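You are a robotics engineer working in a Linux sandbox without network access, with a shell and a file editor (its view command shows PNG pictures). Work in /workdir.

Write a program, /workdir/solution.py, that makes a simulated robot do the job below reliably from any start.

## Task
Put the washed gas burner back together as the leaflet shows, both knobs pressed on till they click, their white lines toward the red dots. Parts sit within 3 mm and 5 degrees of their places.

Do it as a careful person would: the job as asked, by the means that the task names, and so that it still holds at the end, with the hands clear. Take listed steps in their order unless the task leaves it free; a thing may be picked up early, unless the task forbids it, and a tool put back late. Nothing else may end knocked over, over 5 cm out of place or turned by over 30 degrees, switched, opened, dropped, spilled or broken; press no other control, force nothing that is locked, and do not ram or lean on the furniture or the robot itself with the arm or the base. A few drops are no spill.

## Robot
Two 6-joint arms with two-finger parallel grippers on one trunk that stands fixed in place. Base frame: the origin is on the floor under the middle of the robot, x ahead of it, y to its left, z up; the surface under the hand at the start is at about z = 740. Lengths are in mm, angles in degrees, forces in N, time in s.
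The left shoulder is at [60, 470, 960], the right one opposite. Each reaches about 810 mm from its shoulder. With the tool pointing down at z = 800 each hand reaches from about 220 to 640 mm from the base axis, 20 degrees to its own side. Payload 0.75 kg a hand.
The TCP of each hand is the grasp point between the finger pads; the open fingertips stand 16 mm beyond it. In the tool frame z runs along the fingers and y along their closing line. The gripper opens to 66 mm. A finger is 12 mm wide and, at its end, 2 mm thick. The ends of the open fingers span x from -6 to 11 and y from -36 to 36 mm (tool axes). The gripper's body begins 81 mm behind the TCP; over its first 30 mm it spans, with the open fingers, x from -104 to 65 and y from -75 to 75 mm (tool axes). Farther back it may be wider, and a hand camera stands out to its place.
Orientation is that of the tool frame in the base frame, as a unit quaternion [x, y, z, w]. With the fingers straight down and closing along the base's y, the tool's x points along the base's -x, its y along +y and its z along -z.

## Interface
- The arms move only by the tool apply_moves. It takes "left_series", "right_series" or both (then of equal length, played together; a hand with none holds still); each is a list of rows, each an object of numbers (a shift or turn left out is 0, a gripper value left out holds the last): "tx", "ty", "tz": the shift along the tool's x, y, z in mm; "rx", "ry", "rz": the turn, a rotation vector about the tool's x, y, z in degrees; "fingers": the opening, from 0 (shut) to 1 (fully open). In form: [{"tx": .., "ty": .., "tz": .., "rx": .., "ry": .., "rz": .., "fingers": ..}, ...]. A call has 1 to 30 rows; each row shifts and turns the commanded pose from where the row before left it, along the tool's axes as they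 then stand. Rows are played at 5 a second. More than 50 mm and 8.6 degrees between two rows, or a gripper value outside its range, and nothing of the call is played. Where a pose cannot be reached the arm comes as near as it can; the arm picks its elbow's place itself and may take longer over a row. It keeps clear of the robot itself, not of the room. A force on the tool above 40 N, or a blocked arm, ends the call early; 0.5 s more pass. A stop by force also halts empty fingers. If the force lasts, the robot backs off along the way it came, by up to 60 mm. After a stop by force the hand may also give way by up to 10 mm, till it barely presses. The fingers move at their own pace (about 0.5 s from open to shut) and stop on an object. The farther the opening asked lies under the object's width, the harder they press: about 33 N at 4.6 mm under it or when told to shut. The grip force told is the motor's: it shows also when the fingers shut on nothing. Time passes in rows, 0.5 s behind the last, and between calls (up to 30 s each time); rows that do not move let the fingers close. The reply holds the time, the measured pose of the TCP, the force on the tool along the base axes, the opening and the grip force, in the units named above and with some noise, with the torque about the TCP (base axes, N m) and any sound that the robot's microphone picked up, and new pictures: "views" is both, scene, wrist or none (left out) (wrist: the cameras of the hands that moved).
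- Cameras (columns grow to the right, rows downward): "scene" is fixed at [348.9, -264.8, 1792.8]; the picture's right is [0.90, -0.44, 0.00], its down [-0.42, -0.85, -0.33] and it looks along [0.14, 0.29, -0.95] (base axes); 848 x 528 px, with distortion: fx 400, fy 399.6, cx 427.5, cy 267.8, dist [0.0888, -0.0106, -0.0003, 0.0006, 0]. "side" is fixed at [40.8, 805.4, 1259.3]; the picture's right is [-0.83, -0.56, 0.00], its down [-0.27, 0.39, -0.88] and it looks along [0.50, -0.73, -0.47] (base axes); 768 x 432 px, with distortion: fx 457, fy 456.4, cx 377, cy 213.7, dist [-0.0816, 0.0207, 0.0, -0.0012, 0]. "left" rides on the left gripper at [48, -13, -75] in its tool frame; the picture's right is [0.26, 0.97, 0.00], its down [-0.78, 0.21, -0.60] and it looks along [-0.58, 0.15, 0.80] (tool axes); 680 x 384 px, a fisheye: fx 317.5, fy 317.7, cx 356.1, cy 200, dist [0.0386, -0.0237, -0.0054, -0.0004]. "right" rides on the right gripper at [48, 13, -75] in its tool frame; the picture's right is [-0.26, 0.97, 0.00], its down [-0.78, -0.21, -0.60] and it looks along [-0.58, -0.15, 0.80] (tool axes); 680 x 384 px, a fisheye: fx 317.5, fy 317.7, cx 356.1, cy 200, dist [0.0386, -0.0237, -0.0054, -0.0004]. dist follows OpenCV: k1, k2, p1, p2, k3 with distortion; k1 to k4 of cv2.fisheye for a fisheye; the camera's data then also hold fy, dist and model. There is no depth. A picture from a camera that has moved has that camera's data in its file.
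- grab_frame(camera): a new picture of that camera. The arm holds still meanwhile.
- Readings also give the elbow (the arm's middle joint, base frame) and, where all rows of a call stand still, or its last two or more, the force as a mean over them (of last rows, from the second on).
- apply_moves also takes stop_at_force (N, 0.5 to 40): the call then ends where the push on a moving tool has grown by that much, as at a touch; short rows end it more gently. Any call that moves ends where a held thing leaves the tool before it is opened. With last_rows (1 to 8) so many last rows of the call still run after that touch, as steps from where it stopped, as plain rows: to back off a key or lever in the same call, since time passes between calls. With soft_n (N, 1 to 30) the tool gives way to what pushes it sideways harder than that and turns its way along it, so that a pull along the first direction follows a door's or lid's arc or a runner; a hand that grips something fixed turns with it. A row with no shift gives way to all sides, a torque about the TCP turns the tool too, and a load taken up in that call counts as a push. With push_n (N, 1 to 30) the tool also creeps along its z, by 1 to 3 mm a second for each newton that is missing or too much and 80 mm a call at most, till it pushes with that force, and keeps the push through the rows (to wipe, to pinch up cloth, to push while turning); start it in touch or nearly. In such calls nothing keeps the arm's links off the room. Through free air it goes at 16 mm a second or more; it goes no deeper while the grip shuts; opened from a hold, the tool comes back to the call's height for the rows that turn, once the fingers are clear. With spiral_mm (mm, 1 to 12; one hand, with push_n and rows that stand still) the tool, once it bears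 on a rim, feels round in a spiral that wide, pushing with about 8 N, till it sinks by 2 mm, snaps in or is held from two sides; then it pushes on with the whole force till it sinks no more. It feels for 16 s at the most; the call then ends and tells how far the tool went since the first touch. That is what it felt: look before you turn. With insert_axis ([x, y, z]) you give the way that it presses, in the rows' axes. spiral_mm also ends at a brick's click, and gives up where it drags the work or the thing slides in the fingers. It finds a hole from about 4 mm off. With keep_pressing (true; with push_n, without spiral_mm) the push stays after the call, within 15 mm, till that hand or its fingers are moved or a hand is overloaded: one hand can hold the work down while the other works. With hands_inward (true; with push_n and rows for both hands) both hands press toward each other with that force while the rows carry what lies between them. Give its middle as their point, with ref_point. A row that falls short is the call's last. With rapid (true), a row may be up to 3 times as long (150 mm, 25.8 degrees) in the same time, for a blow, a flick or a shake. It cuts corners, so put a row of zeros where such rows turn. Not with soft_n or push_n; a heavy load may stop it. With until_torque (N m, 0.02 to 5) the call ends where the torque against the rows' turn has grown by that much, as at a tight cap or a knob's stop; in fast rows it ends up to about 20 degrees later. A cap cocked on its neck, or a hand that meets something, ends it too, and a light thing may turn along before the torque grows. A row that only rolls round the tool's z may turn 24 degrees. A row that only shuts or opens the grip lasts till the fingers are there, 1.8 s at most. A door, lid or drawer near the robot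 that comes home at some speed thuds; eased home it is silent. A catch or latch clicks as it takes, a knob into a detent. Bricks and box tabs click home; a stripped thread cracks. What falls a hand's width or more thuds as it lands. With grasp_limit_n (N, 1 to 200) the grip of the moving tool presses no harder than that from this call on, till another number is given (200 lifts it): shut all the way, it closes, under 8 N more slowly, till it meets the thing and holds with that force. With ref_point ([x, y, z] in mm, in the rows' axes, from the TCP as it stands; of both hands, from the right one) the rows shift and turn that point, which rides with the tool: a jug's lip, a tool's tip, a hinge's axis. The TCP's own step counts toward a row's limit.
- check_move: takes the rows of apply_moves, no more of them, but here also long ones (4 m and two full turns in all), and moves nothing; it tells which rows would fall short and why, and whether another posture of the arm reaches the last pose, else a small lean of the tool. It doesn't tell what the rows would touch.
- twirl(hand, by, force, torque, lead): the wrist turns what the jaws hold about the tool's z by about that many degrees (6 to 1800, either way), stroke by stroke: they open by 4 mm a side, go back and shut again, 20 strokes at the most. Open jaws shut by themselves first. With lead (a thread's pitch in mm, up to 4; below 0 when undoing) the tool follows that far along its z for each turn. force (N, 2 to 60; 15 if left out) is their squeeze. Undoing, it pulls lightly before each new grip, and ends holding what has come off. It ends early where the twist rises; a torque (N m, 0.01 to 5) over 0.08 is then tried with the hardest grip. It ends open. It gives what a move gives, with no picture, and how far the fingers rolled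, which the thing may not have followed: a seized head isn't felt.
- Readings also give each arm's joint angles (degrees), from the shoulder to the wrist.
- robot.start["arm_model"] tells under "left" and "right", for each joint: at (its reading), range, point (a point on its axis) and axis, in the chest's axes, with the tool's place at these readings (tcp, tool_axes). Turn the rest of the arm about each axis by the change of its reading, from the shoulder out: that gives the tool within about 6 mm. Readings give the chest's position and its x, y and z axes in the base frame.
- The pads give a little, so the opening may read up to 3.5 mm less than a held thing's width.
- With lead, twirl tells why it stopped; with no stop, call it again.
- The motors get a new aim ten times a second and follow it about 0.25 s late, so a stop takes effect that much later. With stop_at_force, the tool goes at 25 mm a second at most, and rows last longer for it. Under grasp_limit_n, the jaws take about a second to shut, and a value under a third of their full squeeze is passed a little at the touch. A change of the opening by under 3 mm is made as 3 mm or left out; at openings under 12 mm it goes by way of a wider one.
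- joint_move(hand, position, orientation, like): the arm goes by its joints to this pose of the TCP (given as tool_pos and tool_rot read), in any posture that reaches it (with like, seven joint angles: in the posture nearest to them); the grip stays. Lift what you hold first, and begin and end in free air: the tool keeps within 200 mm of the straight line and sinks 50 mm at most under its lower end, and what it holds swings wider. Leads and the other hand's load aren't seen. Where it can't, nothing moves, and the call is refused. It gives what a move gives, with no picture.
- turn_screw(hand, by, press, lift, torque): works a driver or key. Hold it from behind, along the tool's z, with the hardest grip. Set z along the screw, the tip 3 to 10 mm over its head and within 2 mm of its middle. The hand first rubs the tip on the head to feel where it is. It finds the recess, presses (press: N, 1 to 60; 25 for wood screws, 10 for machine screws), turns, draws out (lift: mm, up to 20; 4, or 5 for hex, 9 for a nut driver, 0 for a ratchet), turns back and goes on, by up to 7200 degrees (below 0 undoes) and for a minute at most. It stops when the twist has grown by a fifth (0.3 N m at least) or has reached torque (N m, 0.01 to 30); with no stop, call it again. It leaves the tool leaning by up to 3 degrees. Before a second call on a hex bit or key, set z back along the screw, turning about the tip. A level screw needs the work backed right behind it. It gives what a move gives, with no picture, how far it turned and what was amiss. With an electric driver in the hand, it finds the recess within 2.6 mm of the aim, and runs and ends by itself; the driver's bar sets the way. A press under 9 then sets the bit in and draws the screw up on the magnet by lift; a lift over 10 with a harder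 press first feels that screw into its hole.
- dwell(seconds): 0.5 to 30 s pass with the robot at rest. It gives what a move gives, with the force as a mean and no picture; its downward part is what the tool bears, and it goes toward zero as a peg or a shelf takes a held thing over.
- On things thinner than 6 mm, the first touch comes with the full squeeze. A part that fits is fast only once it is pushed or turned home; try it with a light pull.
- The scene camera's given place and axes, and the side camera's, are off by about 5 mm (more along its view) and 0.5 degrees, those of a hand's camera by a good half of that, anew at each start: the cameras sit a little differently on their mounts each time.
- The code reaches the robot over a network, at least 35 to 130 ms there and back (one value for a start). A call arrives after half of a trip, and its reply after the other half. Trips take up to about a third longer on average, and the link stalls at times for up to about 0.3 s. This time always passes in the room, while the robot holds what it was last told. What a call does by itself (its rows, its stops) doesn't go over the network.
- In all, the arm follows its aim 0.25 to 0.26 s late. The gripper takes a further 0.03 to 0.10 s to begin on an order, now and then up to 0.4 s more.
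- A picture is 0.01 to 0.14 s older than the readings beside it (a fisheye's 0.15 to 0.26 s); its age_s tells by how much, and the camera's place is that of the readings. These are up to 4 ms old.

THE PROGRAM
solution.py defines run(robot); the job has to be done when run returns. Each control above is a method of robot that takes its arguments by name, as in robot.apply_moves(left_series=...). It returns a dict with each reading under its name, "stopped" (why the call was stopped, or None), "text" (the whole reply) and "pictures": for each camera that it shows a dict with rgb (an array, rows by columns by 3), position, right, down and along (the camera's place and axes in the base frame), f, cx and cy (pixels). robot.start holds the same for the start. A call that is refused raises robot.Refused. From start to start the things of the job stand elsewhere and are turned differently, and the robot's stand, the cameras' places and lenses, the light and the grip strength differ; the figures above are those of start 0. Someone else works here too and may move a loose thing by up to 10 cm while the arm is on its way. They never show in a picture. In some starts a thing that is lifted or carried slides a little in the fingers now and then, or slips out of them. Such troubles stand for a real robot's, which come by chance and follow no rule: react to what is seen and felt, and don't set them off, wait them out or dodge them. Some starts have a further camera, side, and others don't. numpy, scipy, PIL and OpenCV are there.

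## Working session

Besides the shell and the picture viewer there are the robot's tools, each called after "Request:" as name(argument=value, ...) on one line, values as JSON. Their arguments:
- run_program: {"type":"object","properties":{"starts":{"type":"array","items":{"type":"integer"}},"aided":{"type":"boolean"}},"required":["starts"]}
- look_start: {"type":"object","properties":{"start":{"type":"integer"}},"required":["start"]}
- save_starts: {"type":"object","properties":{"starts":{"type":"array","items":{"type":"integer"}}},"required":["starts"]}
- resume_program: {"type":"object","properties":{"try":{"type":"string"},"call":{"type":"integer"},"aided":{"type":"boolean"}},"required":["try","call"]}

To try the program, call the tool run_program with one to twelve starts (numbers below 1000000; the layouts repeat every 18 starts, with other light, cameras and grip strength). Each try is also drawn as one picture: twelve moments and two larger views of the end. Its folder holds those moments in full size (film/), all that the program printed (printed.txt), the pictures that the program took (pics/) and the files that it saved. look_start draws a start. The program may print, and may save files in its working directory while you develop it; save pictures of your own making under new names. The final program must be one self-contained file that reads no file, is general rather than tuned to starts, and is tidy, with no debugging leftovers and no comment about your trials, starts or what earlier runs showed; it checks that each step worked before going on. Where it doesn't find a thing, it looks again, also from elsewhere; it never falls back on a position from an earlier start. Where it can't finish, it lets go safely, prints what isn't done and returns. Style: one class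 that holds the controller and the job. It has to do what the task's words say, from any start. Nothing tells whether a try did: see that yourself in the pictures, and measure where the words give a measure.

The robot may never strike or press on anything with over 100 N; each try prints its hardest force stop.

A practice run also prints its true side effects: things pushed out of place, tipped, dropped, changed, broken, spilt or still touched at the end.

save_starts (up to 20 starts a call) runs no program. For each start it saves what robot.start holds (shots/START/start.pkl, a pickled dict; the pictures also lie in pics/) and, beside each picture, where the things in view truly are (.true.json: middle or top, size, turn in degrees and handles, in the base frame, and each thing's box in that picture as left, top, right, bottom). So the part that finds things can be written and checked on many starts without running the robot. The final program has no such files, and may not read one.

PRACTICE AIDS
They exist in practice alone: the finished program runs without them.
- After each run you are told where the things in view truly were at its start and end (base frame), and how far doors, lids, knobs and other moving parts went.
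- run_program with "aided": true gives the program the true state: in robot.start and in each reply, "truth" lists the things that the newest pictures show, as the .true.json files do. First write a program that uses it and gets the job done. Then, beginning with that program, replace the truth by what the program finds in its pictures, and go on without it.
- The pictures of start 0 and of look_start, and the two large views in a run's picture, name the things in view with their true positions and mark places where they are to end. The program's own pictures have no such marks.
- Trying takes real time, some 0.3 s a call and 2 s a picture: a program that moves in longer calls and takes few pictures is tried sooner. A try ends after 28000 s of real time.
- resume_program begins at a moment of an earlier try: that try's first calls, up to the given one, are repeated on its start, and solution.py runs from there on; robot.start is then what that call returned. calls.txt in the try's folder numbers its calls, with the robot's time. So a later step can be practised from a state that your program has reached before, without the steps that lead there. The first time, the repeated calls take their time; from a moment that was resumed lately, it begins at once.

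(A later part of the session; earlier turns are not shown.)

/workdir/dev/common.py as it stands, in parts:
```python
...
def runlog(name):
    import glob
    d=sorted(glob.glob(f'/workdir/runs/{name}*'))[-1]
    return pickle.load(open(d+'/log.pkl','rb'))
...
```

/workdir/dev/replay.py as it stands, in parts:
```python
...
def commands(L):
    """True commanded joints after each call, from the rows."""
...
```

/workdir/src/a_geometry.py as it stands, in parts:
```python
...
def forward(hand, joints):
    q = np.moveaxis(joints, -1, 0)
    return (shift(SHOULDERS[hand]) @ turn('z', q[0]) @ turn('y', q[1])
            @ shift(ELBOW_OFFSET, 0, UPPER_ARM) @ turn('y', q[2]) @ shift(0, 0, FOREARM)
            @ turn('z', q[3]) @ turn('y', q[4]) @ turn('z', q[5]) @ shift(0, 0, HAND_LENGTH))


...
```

View /workdir/start0/pics/000_scene.png

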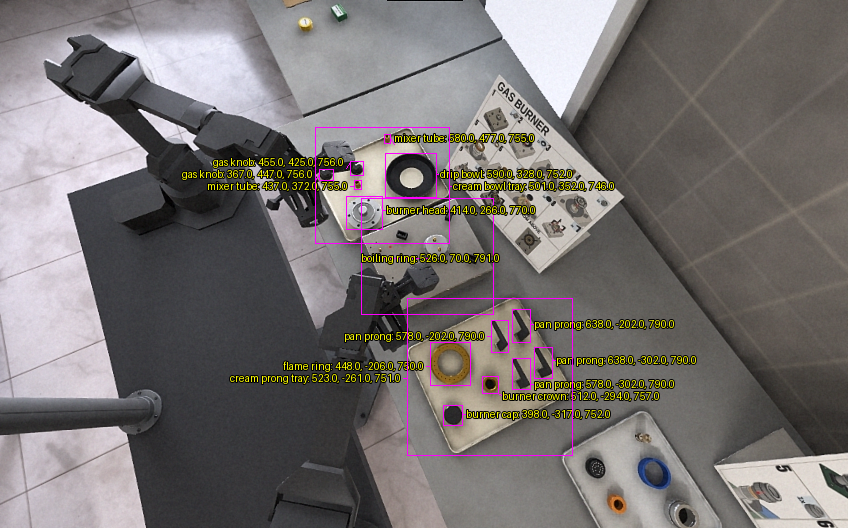

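```bash
cd /workdir; dev/n 015_start12 | sed -n 14,200p
```

```text
 44 137 base left 0.91 235 [ 0.03 0.15 0.03 0.05 -0.04 0.05]
 44 137 state [ 0.19 -0.09 -0.09 -1.23 -1.18 -2.88 -1.44 -1.35 1.76 -0.23 -0.25 -0.2 0.62 -0.06 0.26 -2.19 -1.31 1.99 -1.13 -0.27 -1.61 -0.14 0.24 0.23 490.71 97.23 810.0
 44 137 checkpoint prepared
 46 140 measure drip bowl 0.97 276 [523.62 348.67 744. ] 1.78 [ 0.58 0.4 -0.05]
 46 140 MOVE drip bowl _pick left 4.91 47 28.00
 48 147 measure drip bowl 1.00 219 [524.56 347.13 744.75] 1.72 [ 0.94 -1.53 0.75]
 49 148 settled 0 [ 0.42 0.98 -0.01]
 50 150 settled 0 [0.02 0.46 0.62]
 51 151 closed 2.40 2
 53 153 held 0.99 227 [-4.88 2.38 1.88 -0.55 -0.54 -3.43]
 53 153 MOVE drip bowl _put left 10.20
 55 158 held 0.99 215 [-0.19 -0.02 -0.12 -0.03 0.1 -0.23]
 55 158 base left 0.93 46 [ 0.43 -0.37 0.37 -0.04 0.01 0.02]
 57 160 down [ 1.6 1.92 25.73] stalled 1.56 [1.5, 0.3, 1.6]
 58 161 down [ 2.18 0.67 23.69] stalled 1.50 [0.9, 0.5, 2.4]
 59 162 down [ 0.41 -0.32 20.37] stalled 0.00 [1.6, -0.7, 2.1]
 60 163 down [-0.46 -0.03 17.45] stalled 0.00 [1.9, -0.2, 2.1]
 61 164 down [-0.24 0.13 14.01] stalled 0.00 [1.7, -1.4, 2.4]
 62 164 down [-0.48 0.11 11.7 ] stalled 0.00 [1.2, -0.7, 1.7]
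 63 165 down [-0.49 0.33 7.77] stalled 0.00 [2.0, -1.7, 1.9]
 64 166 down [-0.4 0.26 5.02] stalled 0.00 [1.8, -0.7, 1.1]
 65 167 down [-0.38 0.28 2.25] stalled 0.00 [1.8, 0.1, 1.5]
 66 167 down [ 0.07 -0.27 1.1 ] stalled 1.27 [0.9, 0.2, 3.1]
 67 168 down [ 0.64 -0.76 1.14] stalled 4.33 [-0.2, 2.2, 7.4]
 68 169 down [ 1.09 -0.97 1.42] stalled 7.75 [-5.3, 4.3, 11.9]
 69 170 down [ 1.48 -1.45 1.42] stalled 10.75 [-3.6, 3.9, 14.1]
 69 170 inserted [ 1.52 -1.41 1.41 -0.72 -0.44 0.1 ] False
 73 173 measure drip bowl 0.85 104 [491.61 95.41 809.86] -2.49 [-0.79 -0.07 -1.8 ]
 73 173 result [ 0.51 -1.6 -0.29 0.14 -0.05 -0.74]
 73 173 checkpoint 0
 75 179 measure mixer tube 1.00 35 [361.33 427.45 743.86] 0.11 [ 0.41 1.42 -0.11]
 75 179 MOVE mixer tube _pick left 3.04 140 10.00
 77 183 measure mixer tube 0.97 71 [361.62 427.58 744.52] 0.43 [0.29 0.12 0.66]
 78 184 settled 0 [0.68 0.33 0.1 ]
 79 186 settled 0 [0.83 0.07 0.81]
 80 187 closed 14.20 15.80
 82 189 held 0.95 55 [ 0.22 -0.32 0.65 1.7 1.51 -0.03]
 82 189 MOVE mixer tube _put left 2.69
 84 195 held 0.84 38 [-0.14 0.12 0.2 -0.33 0.1 -0.05]
 84 195 base left 0.95 104 [ 0.1 0.13 0.05 0.02 -0.02 0.08]
 86 197 down [ 0.79 -0.32 18.84] stalled 3.40 [10.1, -9.0, -0.9]
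 87 198 down [ 0.31 -0.03 16.22] stalled 2.48 [8.3, -8.6, -1.2]
 88 199 down [ 0.63 -1.03 15.72] stalled 4.73 [9.2, -8.4, 0.8]
 89 200 down [ 0.35 -1.13 15.01] stalled 6.66 [5.2, -4.6, -1.3]
 90 200 down [-0.79 0.2 11.69] stalled 4.68 [6.8, -7.1, 0.4]
 91 201 down [-0.61 0.03 11.5 ] stalled 7.40 [-0.1, -1.3, 0.0]
 92 202 down [ 0.1 -0.66 11.71] stalled 10.71 [-1.0, 1.2, 1.0]
 93 203 down [ 0.57 -1.36 10.83] stalled 12.39 [4.0, -4.1, 4.7]
 94 207 !! ['the left tool went since the first touch: [-0.2, 1.1, -10.9]', 'stopped in row 3 (left hand): it sank and bears again, or is held from two sides; the command
 94 207 felt [ 0.74 -1.45 -0.79 -1.44 -0.66 0.01]
 94 207 inserted [ 0.74 -1.45 -0.79 -1.44 -0.66 0.01] False
 98 211 measure mixer tube 0.98 55 [489.47 82.6 831.15] 28.38 [-1.91 1.27 0.75]
 98 211 result [-0.75 0.82 0.95 -0.4 -0.88 0.07]
 98 211 checkpoint 1
 101 221 measure mixer tube 0.83 36 [681.86 424.05 739.93] -0.39 [-0.07 0.56 -0.04]
 101 221 MOVE mixer tube _pick left 3.28 144 20.00
 104 230 measure mixer tube 0.86 70 [682.36 424.83 741.05] -0.77 [0.5 0.78 1.13]
 105 232 settled 0 [ 0.25 -0.43 0.53]
 106 233 settled 0 [0.85 0.06 0.89]
 107 235 closed 14.40 15.80
 109 236 held 1.00 56 [-0.34 0.01 0.86 -0.02 3.02 -0.03]
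 109 236 MOVE mixer tube _put left 3.01
 111 243 held 0.97 38 [-0.07 -0.22 0.1 -0.52 -1.22 -0.06]
 111 243 base left 0.93 136 [ 0.16 -0.03 -0.05 0.02 -0.05 -0.05]
 113 246 down [-0.23 -0.34 16.84] stalled 1.26 [-0.7, 1.5, 3.1]
 114 246 down [ 0.12 -0.53 14.21] stalled 0.32 [0.5, -0.3, 2.9]
 115 247 down [ 0.16 -0.37 11.34] stalled 0.00 [1.1, 0.4, 2.6]
 116 248 down [ 0.24 -0.29 10.95] stalled 2.43 [1.2, 0.6, 7.4]
 117 249 down [ 0.43 -0.23 9.96] stalled 3.93 [2.5, -0.3, 12.4]
 118 250 down [ 0.57 -0.41 9.48] stalled 6.21 [0.7, 1.7, 14.1]
 119 250 down [-0.65 0.51 0.2 ] stalled 0.00 [0.1, 0.5, 4.3]
 120 251 down [-0.38 0.48 0.19] stalled 2.99 [-2.7, 2.1, 8.5]
 121 252 down [ 0.27 -0.05 -0.11] stalled 5.53 [-3.7, 4.1, 10.7]
 122 253 down [ 0.51 -0.11 -0.21] stalled 8.39 [-3.8, 4.2, 14.7]
 122 253 inserted [ 0.1 0.51 -0.21 0.1 -0.34 -0.24] False
 126 256 measure mixer tube 0.89 56 [491.99 111.94 829.85] -92.06 [ 0.29 -0.06 -0.01]
 126 256 result [ 0.18 0.56 -0.23 0.17 0.11 -0.29]
 126 256 checkpoint 2
 128 260 measure burner head 0.88 216 [357.95 315.32 743.34] 46.06 [-0.14 0.29 -0.58]
 128 260 MOVE burner head _pick left 1.12 139 10.00
 130 267 measure burner head 0.95 212 [358.27 314.89 743.59] 46.02 [ 0.32 -0.42 0.25]
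 131 269 settled 0 [0.95 0.92 0.87]
 132 270 settled 0 [-0.38 -0.17 0.58]
 133 271 closed 23.00 24.20
 135 273 held 0.92 225 [ 0.19 0.24 -3.68 0.36 -0.2 1.94]
 135 273 MOVE burner head _put left 0.58
 137 278 held 0.70 178 [ 0.03 0.27 0.16 -0.1 -0.11 -0.06]
 137 278 base left 0.00 0 [-0. 0. 0. 0. 0. -0.]
 139 281 down [ 0.86 2.62 34.28] stalled 1.02 [10.1, -9.4, -1.1]
 140 282 down [ 0.9 2.01 29.66] stalled 0.00 [12.5, -10.8, -1.5]
 141 282 down [ 0.33 -0.2 29.66] stalled 3.00 [8.7, -7.1, -1.4]
 142 283 down [ 0.84 -0.68 28.64] stalled 4.48 [10.0, -8.8, -1.0]
 143 284 down [ 0.24 -0.32 25.2 ] stalled 2.31 [10.0, -7.9, -0.7]
 144 285 down [ 0.75 -0.7 24.18] stalled 3.79 [8.8, -7.0, -0.2]
 145 286 down [ 1.58 -1.6 23.71] stalled 6.07 [6.7, -5.6, 0.0]
 146 286 down [ 1.3 -1.63 21.41] stalled 5.62 [6.7, -6.0, -0.2]
 147 287 down [ 0.8 -1.33 18.7 ] stalled 4.57 [6.6, -4.8, 0.2]
 148 288 down [ 1.54 -2.07 18.41] stalled 7.12 [4.8, -3.4, 0.5]
 149 289 down [ 1.85 -1.98 16.13] stalled 6.71 [4.6, -4.2, 1.3]
 150 289 down [ 1.98 -2.41 14.85] stalled 7.79 [2.9, -3.3, 0.9]
 151 290 down [ 1.44 -1.87 11.64] stalled 5.98 [2.4, -2.6, 1.7]
 152 291 down [ 1.52 -2.44 10.34] stalled 7.02 [2.3, -1.8, 0.8]
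 153 292 down [ 1.69 -2.74 9.17] stalled 8.27 [0.9, -2.0, 1.7]
 154 292 down [ 2.7 -3.31 7.89] stalled 9.34 [1.8, -1.0, 4.1]
 155 296 !! ['the left tool went since the first touch: [-0.3, 1.7, -6.7]', 'stopped in row 3 (left hand): it sank and bears again, or is held from two sides; the command
 155 296 felt [-0.07 -4.74 0.35 -2.17 0.36 0. ]
 155 296 inserted [-0.07 -4.74 0.35 -2.17 0.36 0. ] False
 159 300 measure burner head 1.00 133 [490.62 96.98 820.66] 58.21 [-3.98 2.46 -1.75]
 159 300 result [-0.28 0.12 -1.25 -0.05 -0.05 -0.05]
 159 300 checkpoint 3
 165 319 measure flame ring 0.95 246 [ 386.5 -131.38 744.03] 6.51 [0.07 1.1 0.12]
 165 319 MOVE flame ring _pick left 4.57 487 35.00
 171 341 measure flame ring 0.97 243 [ 386.53 -130.23 742.63] 7.02 [ 0.03 1.16 -1.41]
 172 342 settled 0 [-1.71 -0.31 0. ]
 175 346 settled 2 [0.86 0.23 0.07]
 176 347 closed 18.50 17.70
 178 349 held 0.93 263 [-0.17 -0.37 -0.04 -0.21 -0.29 -0.02]
 178 349 MOVE flame ring _put left 3.09
 181 357 held 0.94 251 [-0.03 0.02 0.02 0.04 -0.05 -0.51]
 181 357 base left 0.98 65 [ 0.05 0.08 -0.01 0.03 0.01 -0.03]
 183 359 down [-1.57 -1.35 11.19] stalled 0.00 [-1.1, 0.9, 0.9]
 184 360 down [-1.21 -1.52 9.03] stalled 0.00 [1.7, -2.2, 0.4]
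 185 361 down [ 0.16 -0.56 6.73] stalled 0.00 [0.2, -0.8, 0.6]
 186 362 down [ 0.64 -0.08 4.23] stalled 0.00 [0.4, -2.6, 0.2]
 187 362 down [ 0.91 -0.22 3.51] stalled 1.93 [0.7, -1.4, 3.7]
 188 363 down [ 1.39 -0.17 3.56] stalled 5.00 [2.0, -7.2, 8.8]
 189 364 down [ 1.25 -0.26 3.52] stalled 7.94 [-5.3, 8.5, 5.3]
 190 365 down [ 1.31 -0.17 3.47] stalled 10.86 [1.2, -2.5, 9.2]
 191 382 !! ['the left tool went since the first touch: [-1.8, 1.1, 0.0]']
 191 382 felt [ 1.04 -0.53 3.52 -0.92 -0.61 -1.56]
 191 382 inserted [ 1.04 -0.53 3.52 -0.92 -0.61 -1.56] False
 194 384 held 0.93 249 [ 0.07 0.27 0.9 1.41 -0.99 0.44]
 194 384 base left 0.88 65 [ 0.25 -0.94 0.13 -0.07 -0.05 -0.14]
 196 386 down [ 0.23 -1.18 10.31] stalled 2.70 [9.6, -13.1, -3.6]
 197 387 down [0.16 0.15 9.05] stalled 3.80 [8.7, -11.2, -3.6]
 198 388 down [ 0.56 -0.34 8.38] stalled 5.80 [7.0, -9.9, -2.2]
 199 389 down [ 0.02 -0.17 7.21] stalled 7.04 [5.0, -6.8, -2.3]
 200 389 down [ 0.56 -1.02 6.9 ] stalled 9.58 [3.3, -6.2, -2.1]
 201 390 down [-0.28 -0.19 3.93] stalled 8.11 [5.3, -8.0, -1.8]
 202 391 down [0.03 0.13 3.43] stalled 10.37 [3.5, -6.6, -0.3]
 203 392 down [ 0.27 -0.22 2.36] stalled 11.76 [2.6, -5.1, 1.4]
 204 392 down [ 0.55 -0.28 2.18] stalled 14.50 [1.4, -3.2, 3.1]
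 205 393 down [ 0.6 -0.3 2.15] stalled 17.45 [0.1, -2.0, 4.0]
 205 393 inserted [-0.29 -0.62 2.15 -0.91 0.77 -0.02] False
 209 397 measure flame ring 0.99 207 [490.48 96.77 856.8 ] 88.56 [-1.34 0.88 -2.59]
 209 397 result [ 0.37 0.82 -0.54 -0.17 -0.19 0.42]
 209 397 checkpoint 4
 215 414 measure burner crown 1.00 77 [ 443.74 -218.78 743.24] -0.33 [ 0.18 0.63 -0.68]
 215 414 MOVE burner crown _pick right 5.63 260 48.00
 217 421 measure burner crown 0.99 103 [ 444.55 -220.03 743.72] 0.14 [ 0.8 -1.25 0.47]
 218 423 settled 0 [-0.78 0.69 -0.51]
 223 429 settled 4 [-0.41 -0.6 -0.98]
 224 430 closed 37.20 38
 226 432 held 0.90 107 [ 0.11 0.65 0.51 0.13 -0.18 -0. ]
 226 432 MOVE burner crown _put right 4.13
 229 441 held 0.83 78 [ 0.05 0.43 -2.22 0.67 0.49 0.01]
 229 441 base right 0.93 41 [-0.34 0.5 -0.17 0.05 0.05 0.05]
 231 443 down [ 1.34 -1.17 23.39] stalled 4.05 [8.0, 12.6, -1.8]
 232 444 down [ 1.36 -1.55 21.84] stalled 4.73 [5.8, 9.5, -1.8]
 233 445 down [ 1.52 -1.19 22.27] stalled 8.37 [3.5, 5.6, -1.4]
 234 446 down [ 0.42 1.27 23.51] stalled 13.22 [2.8, 4.5, -0.4]
 235 446 down [-0.51 1.26 19.8 ] stalled 10.66 [5.5, 8.2, -0.7]
 236 447 down [-0.69 0.17 19.05] stalled 12.54 [-3.1, -4.8, -1.0]
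 237 448 down [-0.41 0.02 19.16] stalled 15.70 [-2.3, -2.9, 1.4]
 238 467 !! ['the right tool went since the first touch: [0.8, 1.2, -1.0]']
 238 467 felt [ 3.98 -4.06 -1.68 -2.57 -1.42 1. ]
 238 467 inserted [ 3.98 -4.06 -1.68 -2.57 -1.42 1. ] False
 243 472 measure burner crown 0.65 52 [495.93 97.18 856.58] 104.30 [ 1.79 -4.71 0.98]
 243 472 result [-1.16 -4.44 -0.51 -2.84 -1.1 0.99]
 243 472 checkpoint 5
 245 479 measure burner cap 0.79 78 [ 375.03 -269.59 743. ] -1.58 [ 0.44 0.89 -0.86]
 245 479 MOVE burner cap _pick right 5.29 234 42.00
 248 486 measure burner cap 0.66 98 [ 375.23 -268.75 743.45] -1.33 [0.19 0.85 0.46]
 249 488 settled 0 [-0.46 -0.5 0.22]
 250 489 settled 0 [ 0.11 0.99 -0.63]
 251 491 closed 42.50 44
 253 492 held 0.72 92 [ 0.61 1.17 0.63 -0.35 -0.1 -0.07]
 253 492 MOVE burner cap _put right 5.05
 256 504 held 0.80 86 [ 0.2 -0.24 -0.2 -0.3 -0.35 0.05]
 256 504 base right 0.98 50 [ 0.16 0.42 0.4 0.04 -0.04 0.04]
 258 506 down [ 0.61 -1.89 8.82] stalled 0.00 [-11.6, -13.8, -1.0]
 259 507 down [ 2.08 -0.55 9.82] stalled 4.50 [0.2, -0.5, 2.6]
 260 508 down [0.95 0.67 7.24] stalled 3.63 [3.4, 2.9, 2.2]
 261 508 down [2. 1.58 7.1 ] stalled 6.42 [8.4, 9.5, 7.6]
 262 509 down [1.26 1.14 7.07] stalled 9.38 [-4.5, -5.2, 3.7]
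 263 510 down [1.26 1.14 7. ] stalled 12.27 [9.0, 10.7, 9.8]
 264 516 !! ['the right tool went since the first touch: [-3.3, -2.8, -7.3]', 'stopped in row 3 (right hand): it sank and bears again, or is held from two sides; the comm
```

```bash
cd /workdir; cat runs/016_start0/notes.txt | head -80; tail -40 runs/016_start0/solution.py
```

```text
   1     6    move right 25 miss [-0.12  0.57 -6.67] dq [-0.12  0.77  0.01  0.7   0.02 -0.1 ] mid [0. 0. 0. 0. 0. 0.]
   2     7    move right 3 miss [-0.73  1.26 -3.27] dq [ 0.1   0.52 -0.41 -0.04  0.46  0.12] mid [ 0.12 -0.77 -0.01 -0.7  -0.02  0.1 ]
   3     9    move right 3 miss [-0.01 -1.95  1.68] dq [-0.25 -0.12 -0.02  0.19  0.22  0.2 ] mid [ 0.02 -1.29  0.41 -0.66 -0.48 -0.02]
   4    10    move right 2 miss [ 0.25  1.01 -1.95] dq [ 0.13  0.15  0.06 -0.09 -0.25 -0.14] mid [ 0.26 -1.17  0.43 -0.84 -0.7  -0.22]
   5    11    move right 3 miss [ 0.65 -0.97  1.84] dq [-0.08  0.12 -0.62 -0.19  0.45  0.23] mid [ 0.13 -1.31  0.37 -0.75 -0.45 -0.08]
   6    13    move right 3 miss [-1.13  0.92  0.1 ] dq [ 0.12 -0.54  1.01  0.07 -0.69 -0.38] mid [ 0.21 -1.43  0.98 -0.56 -0.9  -0.31]
   7    14    move right 3 miss [-0.63 -1.94  1.39] dq [-0.18 -0.57  0.83  0.1  -0.44 -0.5 ] mid [ 0.09 -0.89 -0.02 -0.63 -0.21  0.07]
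   8    15    move right 3 miss [-0.43  2.06 -2.47] dq [ 0.16  0.13  0.28  0.23 -0.27  0.09] mid [ 0.27 -0.32 -0.86 -0.73  0.22  0.57]
   9    17    move right 3 miss [-0.19  0.03  3.4 ] dq [ 0.01 -0.09 -0.5  -0.13  0.54  0.42] mid [ 0.11 -0.45 -1.14 -0.97  0.49  0.47]
  10    18    move right 3 miss [-0.35  0.29 -1.18] dq [ 0.09 -0.16  0.46 -0.13 -0.39 -0.13] mid [ 0.11 -0.36 -0.64 -0.84 -0.04  0.05]
  11    20    move right 3 miss [ 0.55 -1.62 -1.27] dq [-0.19  0.15 -0.    0.14 -0.04 -0.08] mid [ 0.03 -0.2  -1.1  -0.71  0.35  0.18]
  12    21    move right 2 miss [3.41 2.17 2.69] dq [ 0.2   0.59 -1.54 -0.08  0.28  0.29] mid [ 0.22 -0.36 -1.1  -0.85  0.39  0.27]
  13    22    move right 2 miss [-0.77 -0.58  0.56] dq [-0.02 -0.21  0.23 -0.12  0.04 -0.11] mid [ 0.02 -0.95  0.44 -0.77  0.11 -0.03]
  14    24    move right 3 miss [-3.02  0.8  -3.7 ] dq [ 0.03 -0.13  0.95  0.24 -0.07 -0.23] mid [ 0.04 -0.74  0.21 -0.65  0.06  0.09]
  15    26    move right 3 miss [ 1.95 -0.37  5.7 ] dq [-0.05 -0.07 -0.88 -0.04  0.33  0.15] mid [ 0.04 -0.6  -0.74 -0.89  0.13  0.31]
  16    27    move right 3 miss [-1.   -1.09 -2.87] dq [-0.07  0.07  0.32 -0.14  0.01  0.58] mid [ 0.09 -0.54  0.15 -0.84 -0.2   0.17]
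  17    29    move right 2 miss [ 0.18 -0.02 -2.29] dq [ 0.    0.14  0.16  0.03 -0.23 -0.33] mid [ 0.16 -0.61 -0.17 -0.7  -0.21 -0.42]
  18    30    move right 2 miss [-0.26  0.56 -1.47] dq [ 0.04  0.21 -0.12  0.01  0.14  0.25] mid [ 0.15 -0.75 -0.34 -0.73  0.03 -0.09]
  19    32    move right 3 miss [ 0.89 -0.46  3.01] dq [-0.03 -0.03 -0.51 -0.11  0.25 -0.1 ] mid [ 0.11 -0.95 -0.21 -0.74 -0.11 -0.34]
  20    33    move right 3 miss [ 0.25 -0.62 -1.65] dq [-0.09 -0.08  0.55  0.25 -0.53 -0.17] mid [ 0.14 -0.92  0.3  -0.63 -0.37 -0.23]
  21    35    move right 3 miss [-0.79  0.99  0.39] dq [ 0.09  0.11 -0.31 -0.07  0.45 -0.  ] mid [ 0.14 -0.84 -0.25 -0.88  0.16 -0.07]
  22    37    move right 3 miss [-0.09 -2.69 -1.98] dq [-0.24 -0.21  0.76  0.06 -0.54 -0.26] mid [ 0.05 -0.95  0.06 -0.81 -0.29 -0.06]
  23    39    move right 3 miss [0.09 3.66 1.73] dq [ 0.35  0.25 -0.8  -0.12  0.47  0.26] mid [ 0.29 -0.74 -0.7  -0.87  0.25  0.2 ]
  24    41    move right 3 miss [-0.74 -2.76 -2.02] dq [-0.23 -0.22  0.74 -0.03 -0.33 -0.01] mid [-0.05 -0.98  0.1  -0.75 -0.22 -0.07]
  25    43    move right 3 miss [0.9  0.25 3.34] dq [-0.01 -0.1  -0.36  0.09  0.11  0.18] mid [ 0.18 -0.76 -0.64 -0.75  0.11 -0.05]
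  26    45    move right 2 miss [-1.04  1.69 -2.98] dq [ 0.2  -0.04  0.58 -0.04 -0.4  -0.38] mid [ 0.19 -0.66 -0.28 -0.81 -0.   -0.23]
  27    47    move right 3 miss [0.57 0.82 1.15] dq [ 0.    0.25 -0.6   0.19  0.4   0.25] mid [-0.01 -0.63 -0.86 -0.77  0.4   0.15]
  28    49    move right 3 miss [ 0.94 -0.57  1.67] dq [ 0.01 -0.03 -0.32 -0.28  0.02  0.01] mid [-0.01 -0.88 -0.26 -0.96 -0.   -0.1 ]
  29    51    move right 3 miss [-0.59 -1.36 -1.34] dq [-0.15 -0.06  0.38  0.1  -0.09 -0.24] mid [-0.02 -0.85  0.06 -0.68 -0.02 -0.12]
  30    53    move right 3 miss [ 0.35 -1.93  0.96] dq [-0.2   0.04 -0.25  0.01  0.27 -0.01] mid [ 0.12 -0.78 -0.31 -0.78  0.07  0.13]
  31    55    move right 3 miss [-0.29  2.97 -2.42] dq [ 0.31  0.07  0.33  0.01 -0.48 -0.02] mid [ 0.33 -0.82 -0.07 -0.79 -0.2   0.14]
  33    63    move right 32 miss [ 0.11 -0.79 -1.88] dq [-0.03  0.29 -0.59 -0.5   1.01  0.8 ] mid [ 0.01 -0.89 -0.4  -0.81  0.29  0.16]
  34    64    move right 2 miss [ 1.23 -0.22  2.87] dq [ 0.01  0.13 -0.67 -0.64  0.32  0.22] mid [ 0.04 -1.18  0.19 -0.3  -0.72 -0.64]
  35    65    move right 3 miss [-0.58  0.68  0.77] dq [-0.03 -0.17  0.29  1.   -0.29 -0.96] mid [ 0.03 -1.31  0.87  0.34 -1.04 -0.85]
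  36    66    move right 2 miss [-0.52 -0.39  2.13] dq [-0.09 -0.34  0.39  0.77 -0.33 -0.71] mid [ 0.06 -1.14  0.57 -0.66 -0.75  0.11]
  37    68    move right 2 miss [ 0.24 -0.12  0.04] dq [ 0.04 -0.04  0.17 -0.37 -0.36  0.55] mid [ 0.15 -0.8   0.18 -1.44 -0.42  0.82]
  38    69    move right 3 miss [-0.6  -0.32 -0.84] dq [ 0.08  0.01 -0.1  -0.8   0.5   0.66] mid [ 0.12 -0.76  0.01 -1.07 -0.06  0.27]
  39    70    move right 3 miss [ 1.01  0.44 -3.32] dq [-0.    0.37  0.04  0.19 -0.51 -0.39] mid [ 0.04 -0.77  0.11 -0.27 -0.57 -0.39]
  40    72    move right 3 miss [-0.91 -0.41  4.89] dq [ 0.01 -0.39 -0.27 -0.29  0.73  0.37] mid [ 0.04 -1.14  0.08 -0.45 -0.05 -0.01]
  41    73    move right 3 miss [ 0.21  1.94 -2.89] dq [ 0.22  0.32 -0.05 -0.6  -0.28  0.71] mid [ 0.04 -0.75  0.35 -0.17 -0.78 -0.37]
  42    74    move right 3 miss [-0.21 -2.36  3.09] dq [-0.23 -0.5   0.52  0.58 -0.36 -0.69] mid [-0.18 -1.07  0.4   0.43 -0.5  -1.08]
  43    76    move right 3 miss [-0.23  0.94  1.04] dq [ 0.02 -0.15  0.33  0.62 -0.57 -0.74] mid [ 0.05 -0.57 -0.12 -0.15 -0.44 -0.39]
  44    77    move right 2 miss [ 1.24  0.34 -1.4 ] dq [ 0.01  0.59 -1.08 -0.33  0.94  0.45] mid [ 0.02 -0.42 -0.45 -0.76  0.13  0.35]
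  45    79    move right 3 miss [-0.08 -1.74 -2.76] dq [-0.1  -0.11  0.75 -0.13 -0.68  0.45] mid [ 0.02 -1.01  0.63 -0.44 -0.81 -0.1 ]
  46    80    move right 2 miss [ 0.09 -1.08 -1.54] dq [-0.16  0.09 -0.04  0.59  0.29 -0.54] mid [ 0.12 -0.9  -0.12 -0.3  -0.13 -0.54]
  47    82    move right 3 miss [0.35 0.8  5.38] dq [ 0.12 -0.11 -0.64 -0.67  0.41  0.3 ] mid [ 0.12 -0.99 -0.08 -0.9  -0.42 -0.  ]
  48    83    move right 2 miss [-0.59  0.48  0.45] dq [-0.   -0.12  0.14  0.46 -0.01 -0.11] mid [ 0.   -0.88  0.57 -0.22 -0.83 -0.3 ]
  49    85    move right 2 miss [ 1.07 -2.28 -4.47] dq [-0.2   0.3   0.13  0.04 -0.1  -0.37] mid [ 0.   -0.76  0.43 -0.68 -0.82 -0.19]
  50    86    move right 3 miss [0.17 2.78 2.99] dq [ 0.19  0.02 -0.3   0.19 -0.24 -0.16] mid [ 0.2  -1.06  0.3  -0.72 -0.72  0.18]
  51    88    move right 3 miss [-0.58 -1.3  -1.83] dq [-0.07 -0.16  0.57 -0.04 -0.29  0.33] mid [ 0.01 -1.08  0.6  -0.91 -0.48  0.34]
  52    89    move right 3 miss [0.22 1.05 3.8 ] dq [ 0.16 -0.07 -0.45 -0.83  0.22  0.49] mid [ 0.08 -0.92  0.03 -0.86 -0.48  0.01]
  53    91    move right 3 miss [ 0.56 -1.15 -0.47] dq [-0.14 -0.02  0.24  0.47 -0.4  -0.44] mid [-0.08 -0.85  0.48 -0.03 -0.69 -0.48]
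  54    93    move right 2 miss [ 0.22 -1.01  0.2 ] dq [-0.15  0.04 -0.22  0.46  0.39 -0.42] mid [ 0.06 -0.83  0.24 -0.5  -0.29 -0.04]
  55    95    move right 3 miss [ 1.   -0.66 -1.  ] dq [-0.    0.2  -0.14 -0.6  -0.13  0.57] mid [ 0.06 -0.87  0.45 -0.96 -0.69  0.38]
  56    97    move right 3 miss [-1.36  0.23 -2.68] dq [ 0.1  -0.18  0.75 -0.28 -0.45  0.6 ] mid [ 0.06 -1.07  0.6  -0.36 -0.56 -0.2 ]
  57    99    move right 3 miss [ 0.67 -1.16  2.73] dq [-0.13  0.03 -0.6   0.1   0.62  0.01] mid [-0.03 -0.89 -0.15 -0.08 -0.11 -0.8 ]
  58   101    move right 3 miss [ 0.11  1.55 -2.23] dq [ 0.11  0.17  0.22  0.16 -0.58 -0.29] mid [ 0.1  -0.92  0.45 -0.18 -0.73 -0.81]
  59   103    move right 3 miss [ 0.32 -3.3  -3.04] dq [-0.26  0.03  0.25 -0.03  0.19 -0.38] mid [-0.01 -0.92  0.22 -0.33 -0.15 -0.52]
  60   105    move right 3 miss [-1.73  5.34  3.37] dq [ 0.37 -0.14 -0.18  0.67 -0.02 -0.29] mid [ 0.25 -0.95  0.22 -0.3  -0.34 -0.14]
  61   107    move right 3 miss [ 1.09 -4.36 -1.19] dq [-0.34 -0.05  0.25 -0.16 -0.08  0.13] mid [-0.12 -0.81  0.4  -0.97 -0.32  0.14]
  62   108    move right 3 miss [-1.32  2.29 -0.45] dq [ 0.27 -0.08  0.18 -0.6  -0.05  0.62] mid [ 0.21 -0.76  0.15 -0.81 -0.24  0.01]
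  63   110    move right 3 miss [-0.46  0.73  0.34] dq [ 0.01  0.03 -0.25  0.42  0.46 -0.6 ] mid [-0.06 -0.69 -0.03 -0.21 -0.19 -0.6 ]
  64   114    move right 15 miss [ 1.23 -1.42 -0.07] dq [-0.29 -0.18  0.39  0.3  -0.81 -0.3 ] mid [-0.06 -0.72  0.23 -0.63 -0.65 -0.  ]
  65   116    move right 3 miss [-2.12  2.03  0.45] dq [ 0.3  -0.28  0.33 -0.04  0.03 -0.15] mid [ 0.23 -0.54 -0.16 -0.94  0.16  0.3 ]
  66   117    move right 3 miss [ 1.42 -2.3  -0.11] dq [-0.41  0.28 -0.43  0.29  0.34 -0.21] mid [-0.07 -0.26 -0.5  -0.9   0.13  0.45]
  67   118    move right 3 miss [-0.74  1.31  0.82] dq [ 0.27 -0.14  0.04 -0.28  0.08  0.25] mid [ 0.34 -0.54 -0.07 -1.18 -0.21  0.66]
  68   120    move right 3 miss [ 0.71  0.52 -1.1 ] dq [ 0.13  0.12  0.04 -0.21 -0.33  0.02] mid [ 0.07 -0.4  -0.11 -0.9  -0.29  0.41]
  69   121    move right 3 miss [-0.34 -0.7   0.56] dq [-0.08 -0.06 -0.04 -0.01  0.21  0.1 ] mid [-0.06 -0.52 -0.15 -0.69  0.04  0.39]
  70   122    move right 3 miss [-0.47  0.94 -0.76] dq [ 0.05  0.12 -0.04  0.2   0.13  0.01] mid [ 0.01 -0.47 -0.11 -0.68 -0.17  0.29]
  71   124    move right 2 miss [ 2.42 -0.87  1.33] dq [-0.21  0.03 -0.24  0.17 -0.27 -0.11] mid [-0.03 -0.58 -0.07 -0.72 -0.3   0.29]
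  72   125    move right 2 miss [-2.44  0.85 -0.19] dq [ 0.17 -0.25  0.39 -0.04  0.1  -0.08] mid [ 0.18 -0.61  0.17 -0.89 -0.03  0.4 ]
  73   126    move right 3 miss [-0.19 -1.38 -0.5 ] dq [-0.14  0.01  0.08 -0.05  0.02  0.01] mid [ 0.01 -0.36 -0.21 -0.85 -0.13  0.48]
  74   128    move right 3 miss [1.05 0.11 1.67] dq [-0.06  0.08 -0.46  0.11  0.39  0.11] mid [ 0.15 -0.37 -0.29 -0.8  -0.15  0.48]
  75   129    move right 2 miss [-0.93  0.58  0.57] dq [ 0.13 -0.3   0.37 -0.1  -0.29  0.46] mid [ 0.21 -0.45  0.17 -0.9  -0.54  0.48]
  76   131    move right 3 miss [ 0.94 -0.77 -2.79] dq [-0.19  0.5  -0.24  0.22  0.06 -0.03] mid [ 0.07 -0.15 -0.2  -0.8  -0.25  0.02]
  77   132    move right 3 miss [1.12 1.18 3.2 ] dq [ 0.16 -0.19 -0.31 -0.13  0.11 -0.42] mid [ 0.26 -0.64  0.03 -1.02 -0.3   0.05]
  78   134    move right 2 miss [-1.69 -0.44 -1.1 ] dq [-0.05 -0.12  0.38  0.1  -0.04  0.37] mid [ 0.1  -0.46  0.35 -0.89 -0.41  0.48]
  79   135    move right 3 miss [ 0.34  0.52 -0.71] dq [ 0.07  0.06  0.06 -0.04 -0.24 -0.14] mid [ 0.15 -0.34 -0.03 -0.98 -0.37  0.1 ]
  80   137    move right 2 miss [-0.69 -0.38 -0.42] dq [-0.08  0.04 -0.    0.12  0.22  0.01] mid [ 0.08 -0.4  -0.1  -0.98 -0.13  0.25]
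  81   138    move right 2 miss [1.05 1.24 1.77] dq [ 0.2  -0.06 -0.23 -0.19 -0.01 -0.08] mid [ 0.16 -0.44 -0.1  -1.11 -0.36  0.24]
main = plain_run
def run(robot):
    global PROXY
    PROXY = Proxy(robot)
    try:
        main(PROXY)
    except Exception:
        say(traceback.format_exc()); print(traceback.format_exc()[-700:])
    finally:
        pickle.dump(PROXY.log, open('log.pkl', 'wb')); pickle.dump(CHECK, open('check.pkl', 'wb'))
        open('notes.txt', 'w').write('\n'.join(NOTES) + '\n')

def main(robot):
    J = BurnerJob(robot); J.state[24:] = 545, 70, PLATE, 0
    arm = J.arms[1]
    plain = J._play
    mode = [0]
    def play(arm, commands, opening=None, rest=1, **o):
        if mode[0] and len(commands):
            commands = list(commands)
            last = commands[-1]
            for k in range(mode[0]):
                commands += [last + (0, 0, 0, 0, 0, 1.5), last]
            rest = 0
        return plain(arm, commands, opening, rest, **o)
    J._play = play
    rng = np.random.default_rng(1)
    for q in ([2, 46, 51, 37, 72, 88], [20, 42, 54, 6, 24, -2], [10, 20, 90, 5, 60, 10]):
        home = forward('right', np.array(q, float))
        J._follow(arm, np.linspace(arm.joints, q, 8)[1:])
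        for m in (0, 1, 2):
            mode[0] = m; out = []
            for k in range(10):
                goal = shift(rng.uniform(-1, 1, 3) * (3, 3, 8)) @ home
                J._move(arm, goal)
                out.append((J._tool(arm) - goal)[:3, 3])
            out = np.array(out)
            print(q, m, 'rms', np.sqrt((out ** 2).mean(0)), 'z', out[:, 2])
        mode[0] = 0
```

```bash
cd /workdir; cat dev/stiff.py | head -40; dev/x <<'E'
L=runlog('016')
K=np.array([43,265,227,78,37,10.4])
def torques(h,q,r):
    P=forward(h,q+1e-3*np.vstack([np.zeros(6),np.eye(6)]))
    Jv=(P[1:,:3,3]-P[0,:3,3]).T/1e-3*180/np.pi/1000
    Jw=Rotation.from_matrix(P[1:,:3,:3]@P[0,:3,:3].T).as_rotvec(degrees=True).T/1e-3
    return -(Jv.T@r[h+'_contact_force']+Jw.T@r[h+'_moment'])
prev=None
for i,h,Q,q,r in commands(L):
    t=torques(h,q,r)
    if prev is not None and i<50: print(i,'dq',q-prev,'lag',Q[-1]-q,'tau/K',np.degrees(t/K),'diff',Q[-1]-q-np.degrees(t/K))
    prev=q
E
```

```text
exec(open('errmodel.py').read().split('for run in')[0])
for run in ('003_start3','003_start13'):
  L=runlog(run)
  for h in ('left','right'):
    rows=[]
    for i,(n,k,r) in enumerate(L):
        if 'cmd' in r and r['cmd'][0]==h:
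            qc=ik(h,*r['cmd'][1:]); qm=qread(r,h); pts,ax,t=chain(h,qm)
            tau=np.array([np.cross(t-pts[j],r[h+'_contact_force'])@ax[j]/1000+ax[j]@r[h+'_moment'] for j in range(6)])
            if qm[2]>35: rows.append((qc-ik(h,*rpose(r,h)),tau,grav(h,qm)))
    lag,tau,g=[np.array(x) for x in zip(*rows)]
    out=''
    for j in range(6):
        c=np.polyfit(lag[:,j],tau[:,j],1); c2=np.polyfit(tau[:,j],lag[:,j],1); out+=' | k %.2f/%.2f z %.2f sd %.2f'%(-c[0],-1/c2[0],c2[1],tau[:,j].std())
    print(run[-3:],h[0],out)
2 dq [ 0.5  0.   0.2 -0.6 -0.4 -0.1] lag [ 0.14 -2.09  0.74 -0.7  -0.61 -0.1 ] tau/K [ 1.7  -0.04  0.45 -0.13  3.01 -0.33] diff [-1.56 -2.05  0.28 -0.57 -3.62  0.22]
3 dq [-0.8 -0.1 -1.5  0.   1.1  0.6] lag [ 0.13 -0.45  0.04 -0.87 -0.55 -0.15] tau/K [-1.32 -0.13 -0.48  0.15 -2.69 -0.01] diff [ 1.45 -0.32  0.52 -1.01  2.14 -0.13]
4 dq [ 0.5  0.   0.2 -0.3 -0.4 -0.2] lag [ 0.24 -2.11  0.69 -0.79 -0.59 -0.16] tau/K [ 1.13 -0.32  0.09  0.14  2.1   0.02] diff [-0.89 -1.78  0.6  -0.93 -2.69 -0.18]
5 dq [ 0.  -1.4  1.9  0.1 -0.4 -0.2] lag [ 0.34 -2.22  1.31 -0.43 -1.05 -0.4 ] tau/K [ 3.12  0.12  0.94 -0.09  5.58  0.09] diff [-2.79 -2.33  0.37 -0.35 -6.63 -0.48]
6 dq [ 0.2  0.   1.1  0.3 -1.3 -0.7] lag [ 0.23 -0.18  0.32 -0.51 -0.34 -0.02] tau/K [ 1.35  0.34  0.46 -0.12  1.47  0.28] diff [-1.12 -0.51 -0.14 -0.39 -1.81 -0.29]
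7 dq [-0.7  0.1 -0.7  0.   0.8 -0.2] lag [ 0.1   0.38 -1.2  -0.77  0.42  0.64] tau/K [-2.61 -0.14 -0.75  0.18 -4.22  0.13] diff [ 2.71  0.52 -0.45 -0.96  4.64  0.51]
8 dq [ 0.4  0.1 -0.4  0.   0.6  1. ] lag [ 0.26 -1.27 -1.55 -0.99  0.63  0.55] tau/K [ 0.41 -0.63 -0.36  0.39  0.41 -0.03] diff [-0.14 -0.64 -1.19 -1.38  0.23  0.58]
9 dq [ 0.  -0.3 -1.6 -0.5  1.3  0.9] lag [ 0.24 -1.08 -0.99 -0.88  0.1   0.13] tau/K [-0.06 -0.6  -0.47  0.4  -0.46  0.11] diff [ 0.3  -0.48 -0.52 -1.28  0.57  0.02]
10 dq [ 0.2  1.4 -0.4  0.  -1.1 -0.5] lag [ 0.18  0.57 -1.44 -0.59  0.21  0.1 ] tau/K [-1.41 -0.13 -0.74  0.34 -4.54  0.17] diff [ 1.59  0.7  -0.7  -0.92  4.75 -0.07]
11 dq [-0.6 -1.1  1.   0.3  0.6 -0.2] lag [ 0.06 -1.15 -0.78 -0.72  0.54  0.18] tau/K [ 2.3   0.07  0.85 -0.11  5.58  0.12] diff [-2.24 -1.22 -1.64 -0.61 -5.04  0.06]
12 dq [ 0.4  1.  -1.6 -0.1 -0.1  0. ] lag [ 0.12 -0.2   0.07 -0.82 -0.04 -0.11] tau/K [ 1.4   0.31  0.5  -0.17  1.99 -0.11] diff [-1.29 -0.51 -0.43 -0.64 -2.03 -0.  ]
13 dq [ 0.1 -0.4  0.2 -0.3  0.5  0.6] lag [ 0.12 -1.55 -0.14 -0.7   0.26  0.16] tau/K [ 1.88 -0.15  0.5  -0.05  4.19  0.04] diff [-1.76 -1.4  -0.63 -0.65 -3.93  0.12]
14 dq [ 0.  -1.   4.1  0.8 -1.9 -1.6] lag [ 0.11 -1.39 -0.41 -0.77 -0.01  0.23] tau/K [ 1.39 -0.11  0.44  0.01  3.18  0.2 ] diff [-1.28 -1.28 -0.84 -0.78 -3.19  0.02]
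15 dq [ 0.  -0.1 -2.7 -0.5  1.2  1.1] lag [ 0.18 -1.33 -0.23 -0.89 -0.04  0.24] tau/K [ 2.05 -0.01  0.48  0.06  3.09  0.04] diff [-1.88 -1.32 -0.71 -0.95 -3.13  0.21]
16 dq [-0.3  1.  -0.5 -0.2  0.4  0.7] lag [-0.02  0.14 -0.5  -0.75 -0.02 -0.34] tau/K [-2.56 -0.22 -0.86  0.14 -4.66 -0.11] diff [ 2.54  0.36  0.36 -0.9   4.64 -0.23]
17 dq [ 0.2  0.   0.3  0.2 -0.6 -1. ] lag [ 0.3  -1.51  0.01 -0.61 -0.1  -0.17] tau/K [ 2.   -0.16  0.47  0.04  3.67  0.1 ] diff [-1.69 -1.35 -0.46 -0.65 -3.77 -0.27]
18 dq [ 0.3 -0.5  1.   0.1 -0.3  0.3] lag [ 0.2  -1.73  0.13 -0.63 -0.25 -0.26] tau/K [ 1.09 -0.25  0.08  0.23  1.69 -0.07] diff [-0.89 -1.48  0.05 -0.87 -1.94 -0.19]
19 dq [-0.5  0.8 -2.7 -0.3  1.3  0.1] lag [-0.05 -0.21 -0.02 -0.68 -0.16 -0.16] tau/K [-2.05 -0.09 -0.51  0.11 -3.11  0.09] diff [ 2.   -0.12  0.49 -0.79  2.95 -0.25]
20 dq [-0.1 -1.1  3.   0.5 -1.3 -0.6] lag [ 0.03 -1.67  0.05 -0.75  0.01 -0.15] tau/K [ 1.23 -0.18  0.4   0.03  3.38  0.16] diff [-1.21 -1.48 -0.35 -0.79 -3.37 -0.31]
21 dq [ 0.6  1.6 -2.4 -0.4  0.7  0.6] lag [ 0.21 -0.25 -0.29 -0.84 -0.1   0.01] tau/K [-1.54 -0.1  -0.53  0.21 -3.21  0.03] diff [ 1.75 -0.15  0.25 -1.05  3.11 -0.01]
22 dq [-0.8 -1.5  2.8  0.3 -1.  -1. ] lag [ 0.09 -1.54 -0.41 -0.75  0.07  0.11] tau/K [ 1.04 -0.21  0.17  0.13  2.04  0.09] diff [-0.95 -1.32 -0.58 -0.87 -1.96  0.02]
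23 dq [ 1.1  1.5 -2.4 -0.2  0.5  0.8] lag [ 0.04 -0.29 -0.28 -0.79 -0.07  0.01] tau/K [-0.65  0.23  0.02 -0.1  -0.91 -0.02] diff [ 0.69 -0.52 -0.31 -0.69  0.84  0.03]
24 dq [-0.7 -1.7  2.1  0.  -0.3  0. ] lag [-0.02 -1.53 -0.28 -0.77  0.29  0.02] tau/K [ 3.02  0.06  0.88 -0.08  5.38  0.17] diff [-3.04 -1.58 -1.16 -0.69 -5.09 -0.14]
25 dq [-0.1  1.6 -2.8  0.1  0.9  0.1] lag [-0.01  0.06 -0.66 -0.85  0.13 -0.31] tau/K [-2.16 -0.17 -0.65  0.09 -3.59 -0.21] diff [ 2.15  0.23 -0.01 -0.94  3.73 -0.11]
26 dq [ 0.3 -0.1  0.9 -0.2 -0.5 -0.3] lag [ 0.17 -1.4  -0.52 -0.8   0.27  0.22] tau/K [ 0.3  -0.24  0.13  0.11  2.    0.13] diff [-0.13 -1.17 -0.65 -0.9  -1.73  0.09]
27 dq [ 0.  -1.4  0.9  0.3  0.3  0.5] lag [ 0.14 -1.65  0.13 -0.84 -0.09 -0.03] tau/K [ 2.99 -0.04  0.77 -0.04  5.15  0.03] diff [-2.84 -1.61 -0.64 -0.8  -5.24 -0.06]
28 dq [ 0.1  1.3 -1.8 -0.6  0.   0.2] lag [ 0.16 -0.15 -0.28 -0.71 -0.12 -0.04] tau/K [-0.6   0.23  0.08 -0.11 -0.58  0.09] diff [ 0.76 -0.37 -0.36 -0.6   0.46 -0.13]
29 dq [-0.2 -0.8  3.5  0.8 -1.7 -1.6] lag [-0.01 -1.58  0.04 -0.66 -0.03  0.04] tau/K [ 1.23 -0.21  0.23  0.11  2.41  0.07] diff [-1.24 -1.37 -0.18 -0.77 -2.44 -0.03]
30 dq [-0.5  0.7 -3.7 -0.5  2.6  1.4] lag [ 0.19 -0.08 -0.41 -0.83 -0.02  0.21] tau/K [ 0.4   0.09 -0.01  0.11 -0.44  0.19] diff [-0.22 -0.17 -0.4  -0.94  0.42  0.03]
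31 dq [ 0.7 -0.8  3.8  0.4 -2.7 -1.3] lag [ 0.2  -1.68 -0.08 -0.67  0.14  0.08] tau/K [ 1.15 -0.14  0.5  -0.04  3.68  0.33] diff [-0.95 -1.54 -0.58 -0.63 -3.54 -0.25]
32 dq [ 17.6  -3.1   0.6 -31.  -45.3 -88.3] lag [ 0.18 -2.15  0.53 -0.72 -0.88 -0.05] tau/K [-0.18 -0.39  0.01  0.04  0.48  0.36] diff [ 0.36 -1.76  0.51 -0.76 -1.36 -0.41]
33 dq [ 0.2 -0.2  0.  -0.7 -0.5 -0.2] lag [ 0.15 -1.99  0.54 -0.33 -0.85 -0.74] tau/K [ 0.64 -0.51  0.08 -0.02  0.97 -0.45] diff [-0.49 -1.47  0.46 -0.31 -1.81 -0.3 ]
34 dq [-0.2  0.   0.   0.4 -0.8 -1.2] lag [-0.15 -2.11  1.15  0.47 -1.21 -0.96] tau/K [ 1.35 -0.25  0.38  0.07  1.86  0.03] diff [-1.5  -1.87  0.77  0.4  -3.08 -1.  ]
35 dq [ 0.1 -1.3  2.7  1.4 -1.4 -0.9] lag [ 0.24 -1.95  0.88 -0.52 -0.9   0.16] tau/K [-0.   -0.1   0.69 -0.02  2.73  0.13] diff [ 0.24 -1.86  0.19 -0.51 -3.62  0.03]
36 dq [ 0.2  0.2 -0.5 -0.7  0.1  0.8] lag [ 0.27 -0.11 -0.17 -1.47 -0.25  0.88] tau/K [-0.24 -0.   -0.62 -0.06 -2.36 -0.54] diff [ 0.51 -0.1   0.46 -1.41  2.12  1.42]
37 dq [ 0.   1.2 -2.1 -1.1  0.9  1.2] lag [-0.06 -0.03 -0.32 -1.1   0.11  0.33] tau/K [-0.84 -0.12 -0.72 -0.04 -2.7  -0.12] diff [ 0.78  0.1   0.4  -1.06  2.82  0.45]
38 dq [ 0.   0.1 -1.5 -0.6  2.1  0.3] lag [-0.14 -0.03 -0.27 -0.14 -0.42 -0.5 ] tau/K [ 0.74 -0.   -0.6   0.01 -2.44 -0.38] diff [-0.88 -0.03  0.34 -0.15  2.02 -0.12]
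39 dq [ 0.  -0.2  3.1  1.4 -3.4 -1.5] lag [-0.16 -1.93  0.41 -0.32 -0.19 -0.11] tau/K [ 0.01 -0.2   0.57  0.03  2.4   0.42] diff [-0.17 -1.73 -0.16 -0.35 -2.59 -0.53]
40 dq [-0.3  0.1 -2.   0.   2.1  0.2] lag [-0.18 -0.09  0.01 -0.04 -0.59 -0.48] tau/K [-0.22 -0.03 -0.63 -0.04 -2.46 -0.37] diff [ 0.05 -0.06  0.64 -0.    1.87 -0.11]
41 dq [ 0.4 -1.   1.7 -0.8 -0.8  0.9] lag [-0.08 -1.86  0.73  0.4  -0.64 -1.03] tau/K [ 1.22 -0.09  0.71 -0.01  2.92 -0.38] diff [-1.29 -1.76  0.02  0.41 -3.56 -0.65]
42 dq [-0.7  0.3 -0.2  1.7 -0.4 -2. ] lag [-0.1   0.09 -0.47 -0.01 -0.26 -0.5 ] tau/K [-0.8  -0.09 -0.7   0.03 -2.81  0.25] diff [ 0.69  0.18  0.23 -0.04  2.56 -0.75]
43 dq [ 0.6  0.1 -0.1 -0.8 -0.1  0.9] lag [ 0.2   0.32 -0.84 -0.79  0.27  0.41] tau/K [ 0.78 -0.09 -0.65  0.05 -2.42 -0.28] diff [-0.58  0.42 -0.18 -0.83  2.69  0.68]
44 dq [ 0.1  1.  -2.7 -1.3  2.5  1.6] lag [ 0.15 -0.29  0.27 -0.47 -0.65 -0.04] tau/K [-1.21 -0.2  -0.77  0.01 -2.93  0.42] diff [ 1.36 -0.09  1.04 -0.48  2.28 -0.46]
45 dq [-0.3 -1.1  3.7  0.9 -3.  -0.8] lag [-0.04 -1.68  0.18 -0.17 -0.29 -0.65] tau/K [ 0.87 -0.32  0.53 -0.05  2.47 -0.51] diff [-0.91 -1.36 -0.35 -0.12 -2.76 -0.14]
46 dq [-0.1 -0.2  0.3  1.1  0.3 -1.4] lag [ 0.07 -1.85  0.26 -0.77 -0.25 -0.11] tau/K [ 0.13 -0.32  0.12 -0.05  1.09 -0.34] diff [-0.06 -1.52  0.14 -0.72 -1.34  0.23]
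47 dq [ 0.2  0.  -1.9 -1.6  1.2  1.2] lag [ 0.19 -0.22  0.2  -0.25 -0.66 -0.25] tau/K [-0.27  0.02 -0.34  0.03 -1.53  0.19] diff [ 0.45 -0.23  0.53 -0.27  0.87 -0.44]
48 dq [ 0.1  1.2 -2.1  0.5  1.2  0.3] lag [ 0.1  -0.09  0.08 -0.55 -0.64 -0.13] tau/K [ 0.63 -0.02 -0.46  0.04 -1.78 -0.08] diff [-0.53 -0.07  0.53 -0.59  1.14 -0.05]
49 dq [-0.3 -0.1  0.5 -0.3 -0.1 -0.4] lag [ 0.04 -1.86  0.65 -0.75 -0.54  0.08] tau/K [ 0.28 -0.24  0.6   0.04  2.92  0.25] diff [-0.24 -1.62  0.05 -0.78 -3.46 -0.17]
```

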